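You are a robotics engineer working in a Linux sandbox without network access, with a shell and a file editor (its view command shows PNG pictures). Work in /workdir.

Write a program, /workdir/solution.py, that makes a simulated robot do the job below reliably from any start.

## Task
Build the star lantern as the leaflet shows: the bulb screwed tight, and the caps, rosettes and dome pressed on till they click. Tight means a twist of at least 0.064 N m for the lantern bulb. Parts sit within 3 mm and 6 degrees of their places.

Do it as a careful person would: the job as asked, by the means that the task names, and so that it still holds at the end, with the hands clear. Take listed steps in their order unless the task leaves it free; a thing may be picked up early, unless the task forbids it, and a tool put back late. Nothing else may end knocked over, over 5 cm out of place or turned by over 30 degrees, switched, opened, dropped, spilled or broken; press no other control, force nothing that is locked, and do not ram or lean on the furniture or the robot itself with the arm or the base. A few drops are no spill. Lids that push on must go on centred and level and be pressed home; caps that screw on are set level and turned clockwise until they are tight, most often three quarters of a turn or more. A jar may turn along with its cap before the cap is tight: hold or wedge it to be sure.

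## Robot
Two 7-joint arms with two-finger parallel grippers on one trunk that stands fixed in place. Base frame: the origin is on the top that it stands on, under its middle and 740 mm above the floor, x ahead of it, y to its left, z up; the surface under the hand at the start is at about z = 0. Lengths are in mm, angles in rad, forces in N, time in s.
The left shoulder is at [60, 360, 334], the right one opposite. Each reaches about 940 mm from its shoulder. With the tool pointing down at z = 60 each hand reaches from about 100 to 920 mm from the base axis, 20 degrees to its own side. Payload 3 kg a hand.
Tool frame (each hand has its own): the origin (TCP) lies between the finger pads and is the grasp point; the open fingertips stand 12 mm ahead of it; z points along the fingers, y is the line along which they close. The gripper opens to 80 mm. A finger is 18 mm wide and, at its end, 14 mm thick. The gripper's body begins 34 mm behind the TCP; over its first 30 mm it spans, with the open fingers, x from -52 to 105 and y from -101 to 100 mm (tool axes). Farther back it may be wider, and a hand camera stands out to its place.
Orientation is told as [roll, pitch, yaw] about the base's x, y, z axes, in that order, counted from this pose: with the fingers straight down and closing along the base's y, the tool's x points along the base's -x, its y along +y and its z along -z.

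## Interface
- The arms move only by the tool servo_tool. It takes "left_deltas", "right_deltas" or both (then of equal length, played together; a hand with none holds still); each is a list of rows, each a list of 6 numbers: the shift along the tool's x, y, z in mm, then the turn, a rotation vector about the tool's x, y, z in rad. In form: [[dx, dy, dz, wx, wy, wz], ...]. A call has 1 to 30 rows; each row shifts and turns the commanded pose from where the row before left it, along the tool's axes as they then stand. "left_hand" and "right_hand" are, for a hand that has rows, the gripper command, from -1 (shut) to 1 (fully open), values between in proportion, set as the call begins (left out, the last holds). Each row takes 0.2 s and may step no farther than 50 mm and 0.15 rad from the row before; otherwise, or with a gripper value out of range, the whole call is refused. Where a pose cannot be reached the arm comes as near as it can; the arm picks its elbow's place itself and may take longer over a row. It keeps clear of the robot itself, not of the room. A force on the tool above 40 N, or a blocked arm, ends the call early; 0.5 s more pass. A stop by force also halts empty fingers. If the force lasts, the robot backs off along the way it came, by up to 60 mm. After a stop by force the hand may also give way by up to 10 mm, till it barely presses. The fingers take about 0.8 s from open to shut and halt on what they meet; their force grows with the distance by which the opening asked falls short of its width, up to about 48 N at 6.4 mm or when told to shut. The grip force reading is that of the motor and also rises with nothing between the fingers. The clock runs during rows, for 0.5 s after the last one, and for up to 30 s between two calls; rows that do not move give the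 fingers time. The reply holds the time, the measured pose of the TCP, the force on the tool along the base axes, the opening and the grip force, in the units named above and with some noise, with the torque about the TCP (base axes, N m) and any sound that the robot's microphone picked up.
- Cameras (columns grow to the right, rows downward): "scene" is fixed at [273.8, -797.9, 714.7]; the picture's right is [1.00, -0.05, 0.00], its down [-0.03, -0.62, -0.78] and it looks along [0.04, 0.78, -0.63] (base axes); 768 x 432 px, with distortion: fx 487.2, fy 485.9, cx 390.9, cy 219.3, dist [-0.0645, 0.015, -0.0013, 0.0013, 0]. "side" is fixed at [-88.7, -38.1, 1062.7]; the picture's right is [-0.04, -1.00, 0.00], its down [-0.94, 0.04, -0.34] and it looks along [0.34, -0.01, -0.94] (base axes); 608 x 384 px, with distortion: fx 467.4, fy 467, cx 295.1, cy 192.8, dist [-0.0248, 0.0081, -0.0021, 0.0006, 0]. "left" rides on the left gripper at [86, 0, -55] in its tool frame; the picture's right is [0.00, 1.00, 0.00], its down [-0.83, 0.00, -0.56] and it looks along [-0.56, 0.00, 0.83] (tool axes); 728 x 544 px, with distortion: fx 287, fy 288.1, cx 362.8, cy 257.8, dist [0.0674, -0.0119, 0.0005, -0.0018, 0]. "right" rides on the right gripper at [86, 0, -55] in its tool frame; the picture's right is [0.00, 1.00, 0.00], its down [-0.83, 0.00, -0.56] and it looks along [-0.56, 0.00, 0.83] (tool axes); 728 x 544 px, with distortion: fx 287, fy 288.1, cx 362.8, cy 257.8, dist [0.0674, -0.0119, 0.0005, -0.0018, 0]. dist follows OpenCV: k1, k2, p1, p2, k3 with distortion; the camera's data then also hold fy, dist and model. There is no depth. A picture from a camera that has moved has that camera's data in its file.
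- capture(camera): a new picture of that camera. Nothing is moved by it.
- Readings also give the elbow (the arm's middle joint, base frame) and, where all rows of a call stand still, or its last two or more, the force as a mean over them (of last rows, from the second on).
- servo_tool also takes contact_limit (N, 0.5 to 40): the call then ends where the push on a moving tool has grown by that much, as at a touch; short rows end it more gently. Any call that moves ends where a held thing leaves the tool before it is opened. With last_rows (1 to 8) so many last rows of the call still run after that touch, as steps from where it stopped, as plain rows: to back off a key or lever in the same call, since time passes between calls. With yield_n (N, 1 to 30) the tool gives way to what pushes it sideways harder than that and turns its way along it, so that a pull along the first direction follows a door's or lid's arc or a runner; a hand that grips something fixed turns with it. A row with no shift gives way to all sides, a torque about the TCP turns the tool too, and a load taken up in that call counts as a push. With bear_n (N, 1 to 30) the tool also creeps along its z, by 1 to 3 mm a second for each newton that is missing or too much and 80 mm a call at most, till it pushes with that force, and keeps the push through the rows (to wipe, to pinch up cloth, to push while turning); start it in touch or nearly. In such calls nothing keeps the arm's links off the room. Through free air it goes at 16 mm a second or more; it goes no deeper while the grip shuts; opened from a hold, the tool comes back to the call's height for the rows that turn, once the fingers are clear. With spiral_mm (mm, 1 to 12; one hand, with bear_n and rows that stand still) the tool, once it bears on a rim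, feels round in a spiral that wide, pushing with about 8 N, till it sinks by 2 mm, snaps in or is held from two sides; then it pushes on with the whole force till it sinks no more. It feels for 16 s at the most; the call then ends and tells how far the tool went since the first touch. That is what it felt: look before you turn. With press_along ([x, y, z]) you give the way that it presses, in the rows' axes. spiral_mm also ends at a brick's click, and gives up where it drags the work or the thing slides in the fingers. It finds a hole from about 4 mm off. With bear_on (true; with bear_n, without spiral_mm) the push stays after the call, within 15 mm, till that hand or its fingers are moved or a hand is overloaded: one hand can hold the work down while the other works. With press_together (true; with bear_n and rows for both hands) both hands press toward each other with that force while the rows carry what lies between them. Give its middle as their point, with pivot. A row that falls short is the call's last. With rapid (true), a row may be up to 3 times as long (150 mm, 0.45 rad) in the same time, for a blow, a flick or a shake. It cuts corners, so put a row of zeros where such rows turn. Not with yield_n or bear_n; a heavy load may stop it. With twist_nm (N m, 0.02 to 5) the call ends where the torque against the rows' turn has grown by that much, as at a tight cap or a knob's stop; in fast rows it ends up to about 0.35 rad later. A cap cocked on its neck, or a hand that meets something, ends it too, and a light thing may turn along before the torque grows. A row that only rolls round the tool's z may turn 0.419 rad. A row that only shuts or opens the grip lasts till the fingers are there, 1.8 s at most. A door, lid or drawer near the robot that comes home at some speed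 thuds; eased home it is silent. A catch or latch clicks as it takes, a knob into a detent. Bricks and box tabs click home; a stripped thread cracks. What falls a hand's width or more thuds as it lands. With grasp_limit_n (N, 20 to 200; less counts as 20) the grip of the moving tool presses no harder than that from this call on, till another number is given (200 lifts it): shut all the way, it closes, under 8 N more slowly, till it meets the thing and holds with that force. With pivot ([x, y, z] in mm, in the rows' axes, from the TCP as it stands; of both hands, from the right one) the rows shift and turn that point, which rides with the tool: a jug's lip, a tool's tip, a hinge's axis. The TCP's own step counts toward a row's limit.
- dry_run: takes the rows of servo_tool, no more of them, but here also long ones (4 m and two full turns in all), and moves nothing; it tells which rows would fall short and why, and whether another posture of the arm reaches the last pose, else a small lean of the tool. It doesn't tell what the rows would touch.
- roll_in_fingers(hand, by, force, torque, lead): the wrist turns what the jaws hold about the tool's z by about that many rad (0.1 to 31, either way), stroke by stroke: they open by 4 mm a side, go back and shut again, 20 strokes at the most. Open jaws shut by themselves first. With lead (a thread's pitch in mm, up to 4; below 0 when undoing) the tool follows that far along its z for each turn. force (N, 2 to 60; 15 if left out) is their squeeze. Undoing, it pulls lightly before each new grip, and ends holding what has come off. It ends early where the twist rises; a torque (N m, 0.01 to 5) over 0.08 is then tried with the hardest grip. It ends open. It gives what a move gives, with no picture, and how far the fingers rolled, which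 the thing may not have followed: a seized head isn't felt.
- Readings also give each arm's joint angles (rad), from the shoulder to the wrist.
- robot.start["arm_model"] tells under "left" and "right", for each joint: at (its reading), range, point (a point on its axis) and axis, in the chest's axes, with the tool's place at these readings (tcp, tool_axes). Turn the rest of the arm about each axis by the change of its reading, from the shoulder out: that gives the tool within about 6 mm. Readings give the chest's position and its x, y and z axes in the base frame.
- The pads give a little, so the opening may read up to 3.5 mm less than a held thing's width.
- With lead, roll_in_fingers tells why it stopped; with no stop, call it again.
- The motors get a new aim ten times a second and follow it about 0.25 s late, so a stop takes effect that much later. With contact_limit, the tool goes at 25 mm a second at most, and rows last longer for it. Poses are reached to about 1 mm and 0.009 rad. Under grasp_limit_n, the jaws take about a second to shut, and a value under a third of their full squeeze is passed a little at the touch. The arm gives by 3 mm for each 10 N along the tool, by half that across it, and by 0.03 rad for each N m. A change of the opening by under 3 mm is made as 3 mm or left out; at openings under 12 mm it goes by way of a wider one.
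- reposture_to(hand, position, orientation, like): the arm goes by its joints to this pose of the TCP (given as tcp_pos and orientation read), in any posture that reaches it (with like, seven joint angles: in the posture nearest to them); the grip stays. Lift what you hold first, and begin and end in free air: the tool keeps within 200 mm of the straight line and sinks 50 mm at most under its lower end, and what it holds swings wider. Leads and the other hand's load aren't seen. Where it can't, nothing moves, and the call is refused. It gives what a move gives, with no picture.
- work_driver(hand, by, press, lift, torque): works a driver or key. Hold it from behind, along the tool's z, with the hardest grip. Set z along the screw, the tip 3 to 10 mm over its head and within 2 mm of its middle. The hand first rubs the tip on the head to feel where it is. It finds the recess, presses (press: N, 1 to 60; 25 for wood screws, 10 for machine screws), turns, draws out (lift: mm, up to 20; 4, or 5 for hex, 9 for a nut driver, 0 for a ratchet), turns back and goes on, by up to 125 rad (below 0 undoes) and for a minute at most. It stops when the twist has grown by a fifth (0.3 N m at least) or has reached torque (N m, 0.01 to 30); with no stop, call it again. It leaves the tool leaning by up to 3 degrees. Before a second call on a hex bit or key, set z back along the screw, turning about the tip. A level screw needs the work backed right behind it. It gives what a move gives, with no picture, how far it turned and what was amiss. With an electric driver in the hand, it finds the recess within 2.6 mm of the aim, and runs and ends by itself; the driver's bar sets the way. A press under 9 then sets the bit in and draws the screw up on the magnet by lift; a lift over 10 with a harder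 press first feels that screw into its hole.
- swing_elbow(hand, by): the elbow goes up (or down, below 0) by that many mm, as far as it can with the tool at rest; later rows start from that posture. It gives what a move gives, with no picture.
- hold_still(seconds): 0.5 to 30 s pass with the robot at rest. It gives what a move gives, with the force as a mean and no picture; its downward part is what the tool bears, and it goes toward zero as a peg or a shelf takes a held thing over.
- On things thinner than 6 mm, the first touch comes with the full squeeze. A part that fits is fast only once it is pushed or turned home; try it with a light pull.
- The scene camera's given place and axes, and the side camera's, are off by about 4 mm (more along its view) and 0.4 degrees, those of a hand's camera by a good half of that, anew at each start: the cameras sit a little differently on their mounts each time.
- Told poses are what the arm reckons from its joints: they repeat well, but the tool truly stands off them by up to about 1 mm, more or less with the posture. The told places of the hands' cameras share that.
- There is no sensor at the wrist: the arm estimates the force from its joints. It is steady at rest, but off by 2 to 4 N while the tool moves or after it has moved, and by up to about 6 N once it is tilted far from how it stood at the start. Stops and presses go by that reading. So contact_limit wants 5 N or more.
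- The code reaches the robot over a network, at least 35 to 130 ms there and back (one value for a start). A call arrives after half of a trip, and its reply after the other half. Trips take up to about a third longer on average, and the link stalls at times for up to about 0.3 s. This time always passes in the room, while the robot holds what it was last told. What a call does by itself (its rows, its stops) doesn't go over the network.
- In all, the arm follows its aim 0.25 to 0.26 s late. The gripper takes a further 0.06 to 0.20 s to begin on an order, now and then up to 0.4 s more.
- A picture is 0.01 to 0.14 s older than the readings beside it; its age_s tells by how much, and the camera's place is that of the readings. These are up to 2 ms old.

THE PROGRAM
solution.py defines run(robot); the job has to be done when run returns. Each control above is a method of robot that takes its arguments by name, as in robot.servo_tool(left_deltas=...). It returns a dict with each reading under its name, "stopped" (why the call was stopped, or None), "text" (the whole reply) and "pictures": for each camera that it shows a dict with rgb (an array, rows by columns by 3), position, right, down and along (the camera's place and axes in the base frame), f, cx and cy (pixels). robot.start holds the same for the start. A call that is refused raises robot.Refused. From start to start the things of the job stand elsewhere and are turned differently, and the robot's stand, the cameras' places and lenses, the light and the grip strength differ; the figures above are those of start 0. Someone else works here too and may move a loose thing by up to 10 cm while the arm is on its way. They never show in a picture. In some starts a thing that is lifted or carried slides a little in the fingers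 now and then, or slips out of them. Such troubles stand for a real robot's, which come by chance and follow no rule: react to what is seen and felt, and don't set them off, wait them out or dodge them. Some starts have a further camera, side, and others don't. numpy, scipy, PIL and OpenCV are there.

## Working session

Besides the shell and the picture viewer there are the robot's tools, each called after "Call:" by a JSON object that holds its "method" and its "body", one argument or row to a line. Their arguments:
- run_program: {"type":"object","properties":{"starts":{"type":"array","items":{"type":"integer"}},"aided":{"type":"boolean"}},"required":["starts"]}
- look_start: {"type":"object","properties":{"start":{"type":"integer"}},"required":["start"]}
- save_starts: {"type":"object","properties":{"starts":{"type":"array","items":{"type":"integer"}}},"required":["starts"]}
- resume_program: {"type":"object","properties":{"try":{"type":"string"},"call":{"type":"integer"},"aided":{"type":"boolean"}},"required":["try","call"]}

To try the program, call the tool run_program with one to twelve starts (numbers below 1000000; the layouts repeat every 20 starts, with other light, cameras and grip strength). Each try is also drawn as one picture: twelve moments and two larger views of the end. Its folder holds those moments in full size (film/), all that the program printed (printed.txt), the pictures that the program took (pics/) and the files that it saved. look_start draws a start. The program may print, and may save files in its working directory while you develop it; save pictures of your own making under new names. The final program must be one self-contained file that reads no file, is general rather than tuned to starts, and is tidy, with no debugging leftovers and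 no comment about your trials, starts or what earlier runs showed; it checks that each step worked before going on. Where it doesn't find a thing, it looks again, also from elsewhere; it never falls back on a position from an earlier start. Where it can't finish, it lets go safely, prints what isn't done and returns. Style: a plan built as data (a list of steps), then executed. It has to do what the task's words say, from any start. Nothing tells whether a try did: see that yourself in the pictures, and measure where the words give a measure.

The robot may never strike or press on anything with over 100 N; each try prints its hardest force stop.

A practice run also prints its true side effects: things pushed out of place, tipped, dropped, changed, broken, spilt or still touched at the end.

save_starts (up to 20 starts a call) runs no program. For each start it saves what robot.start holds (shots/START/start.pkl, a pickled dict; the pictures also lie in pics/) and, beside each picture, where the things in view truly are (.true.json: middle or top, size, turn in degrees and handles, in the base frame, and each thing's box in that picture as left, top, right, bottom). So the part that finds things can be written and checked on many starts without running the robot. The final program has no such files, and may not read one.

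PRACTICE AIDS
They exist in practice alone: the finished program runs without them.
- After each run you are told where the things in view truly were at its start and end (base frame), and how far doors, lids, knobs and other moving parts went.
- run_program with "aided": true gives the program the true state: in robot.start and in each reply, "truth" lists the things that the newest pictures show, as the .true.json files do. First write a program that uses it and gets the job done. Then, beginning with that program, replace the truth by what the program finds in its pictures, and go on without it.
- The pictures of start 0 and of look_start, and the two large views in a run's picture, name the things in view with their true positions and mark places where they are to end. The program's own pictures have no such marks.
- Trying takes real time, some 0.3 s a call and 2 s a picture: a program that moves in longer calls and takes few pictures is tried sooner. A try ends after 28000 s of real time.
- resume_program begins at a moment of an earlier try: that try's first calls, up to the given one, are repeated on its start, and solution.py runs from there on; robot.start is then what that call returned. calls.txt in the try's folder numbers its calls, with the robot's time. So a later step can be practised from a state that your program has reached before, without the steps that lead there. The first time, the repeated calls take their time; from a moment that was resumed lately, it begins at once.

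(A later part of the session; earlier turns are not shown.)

View /workdir/tmp/v.png

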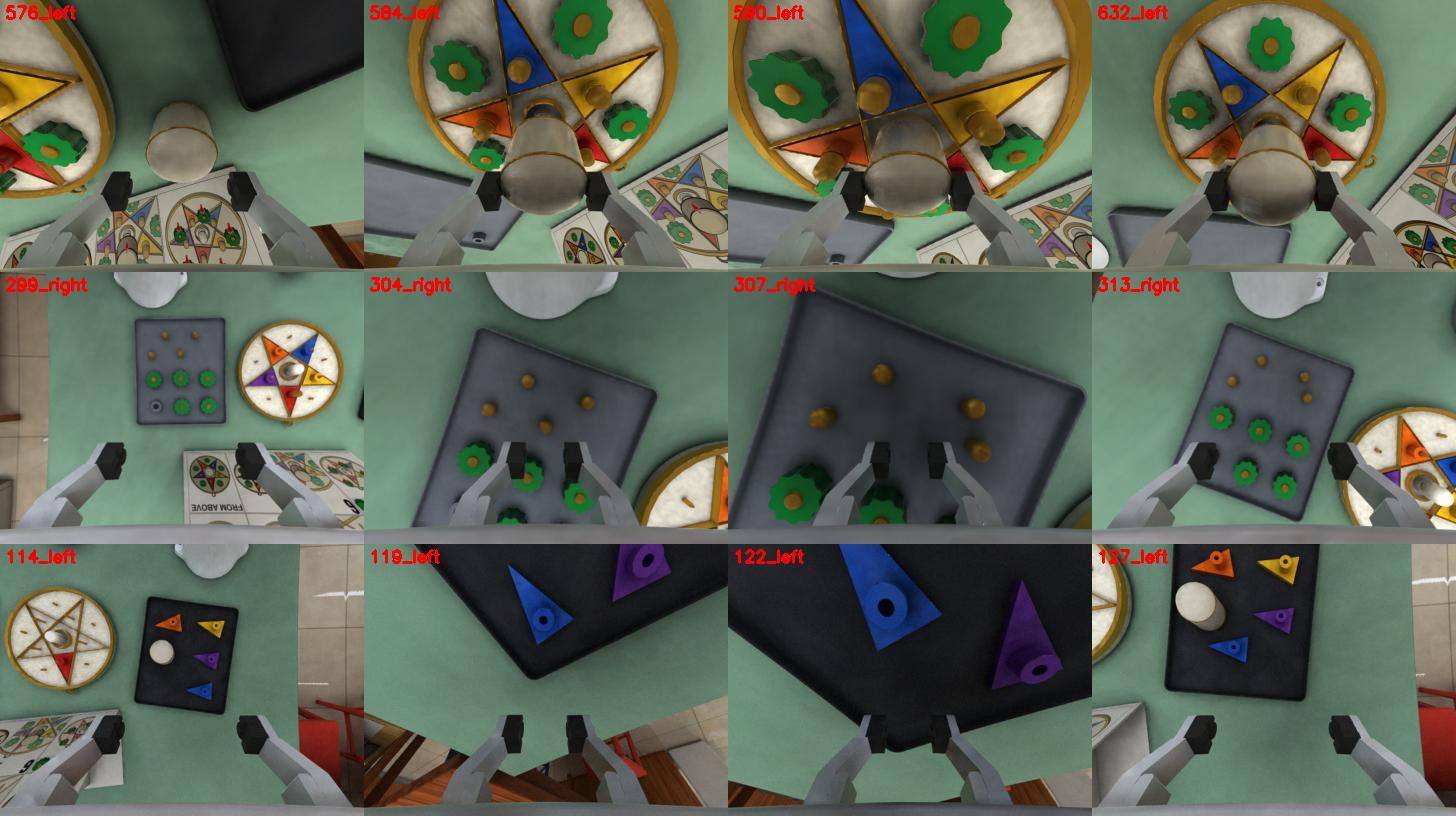

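```bash
cd /workdir && cmp solution.py runs/045_start235/solution.py && echo "same as last run"; grep -nE "^(import|from) " solution.py; grep -nE "(^|[^._a-z])open\(|pickle|imwrite|imread|truth|\.json|[Ss]tart [0-9]|TODO|debug|trial" solution.py; grep -n "print(" solution.py; awk 'length > 120' solution.py | wc -l; python3 -m pyflakes solution.py 2>&1 | head -3; cat runs/045_start*/printed.txt | sort | uniq -c
```

```text
same as last run
7:from collections import namedtuple
8:from itertools import islice
10:import cv2
11:import numpy as np
12:from numpy.linalg import inv, norm
13:from scipy.spatial import ConvexHull
14:from scipy.spatial.transform import Rotation
856:    def open(self, opening):
455:def footprint(part):
464:        mask, area = view.shows(part.paint) & (cv2.dilate(view.paint(others)[0], disc(2)) == BARE), footprint(part)
496:    return [middle for middle, _ in blobs(patches, .15 * footprint(part), 4 * footprint(part))]
1472:                print("%s: %s" % (step.name, setback))
1521:            print(setback)
1524:    print("Not done: " + ", ".join(missing) if missing else "The lantern is built.")
0
python3.13: No module named pyflakes
     12 The lantern is built.
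      1 blue point: the blue point isn't where it was
      1 cap 2: the cap isn't where it was
      1 dome: the dome missed its seat
```

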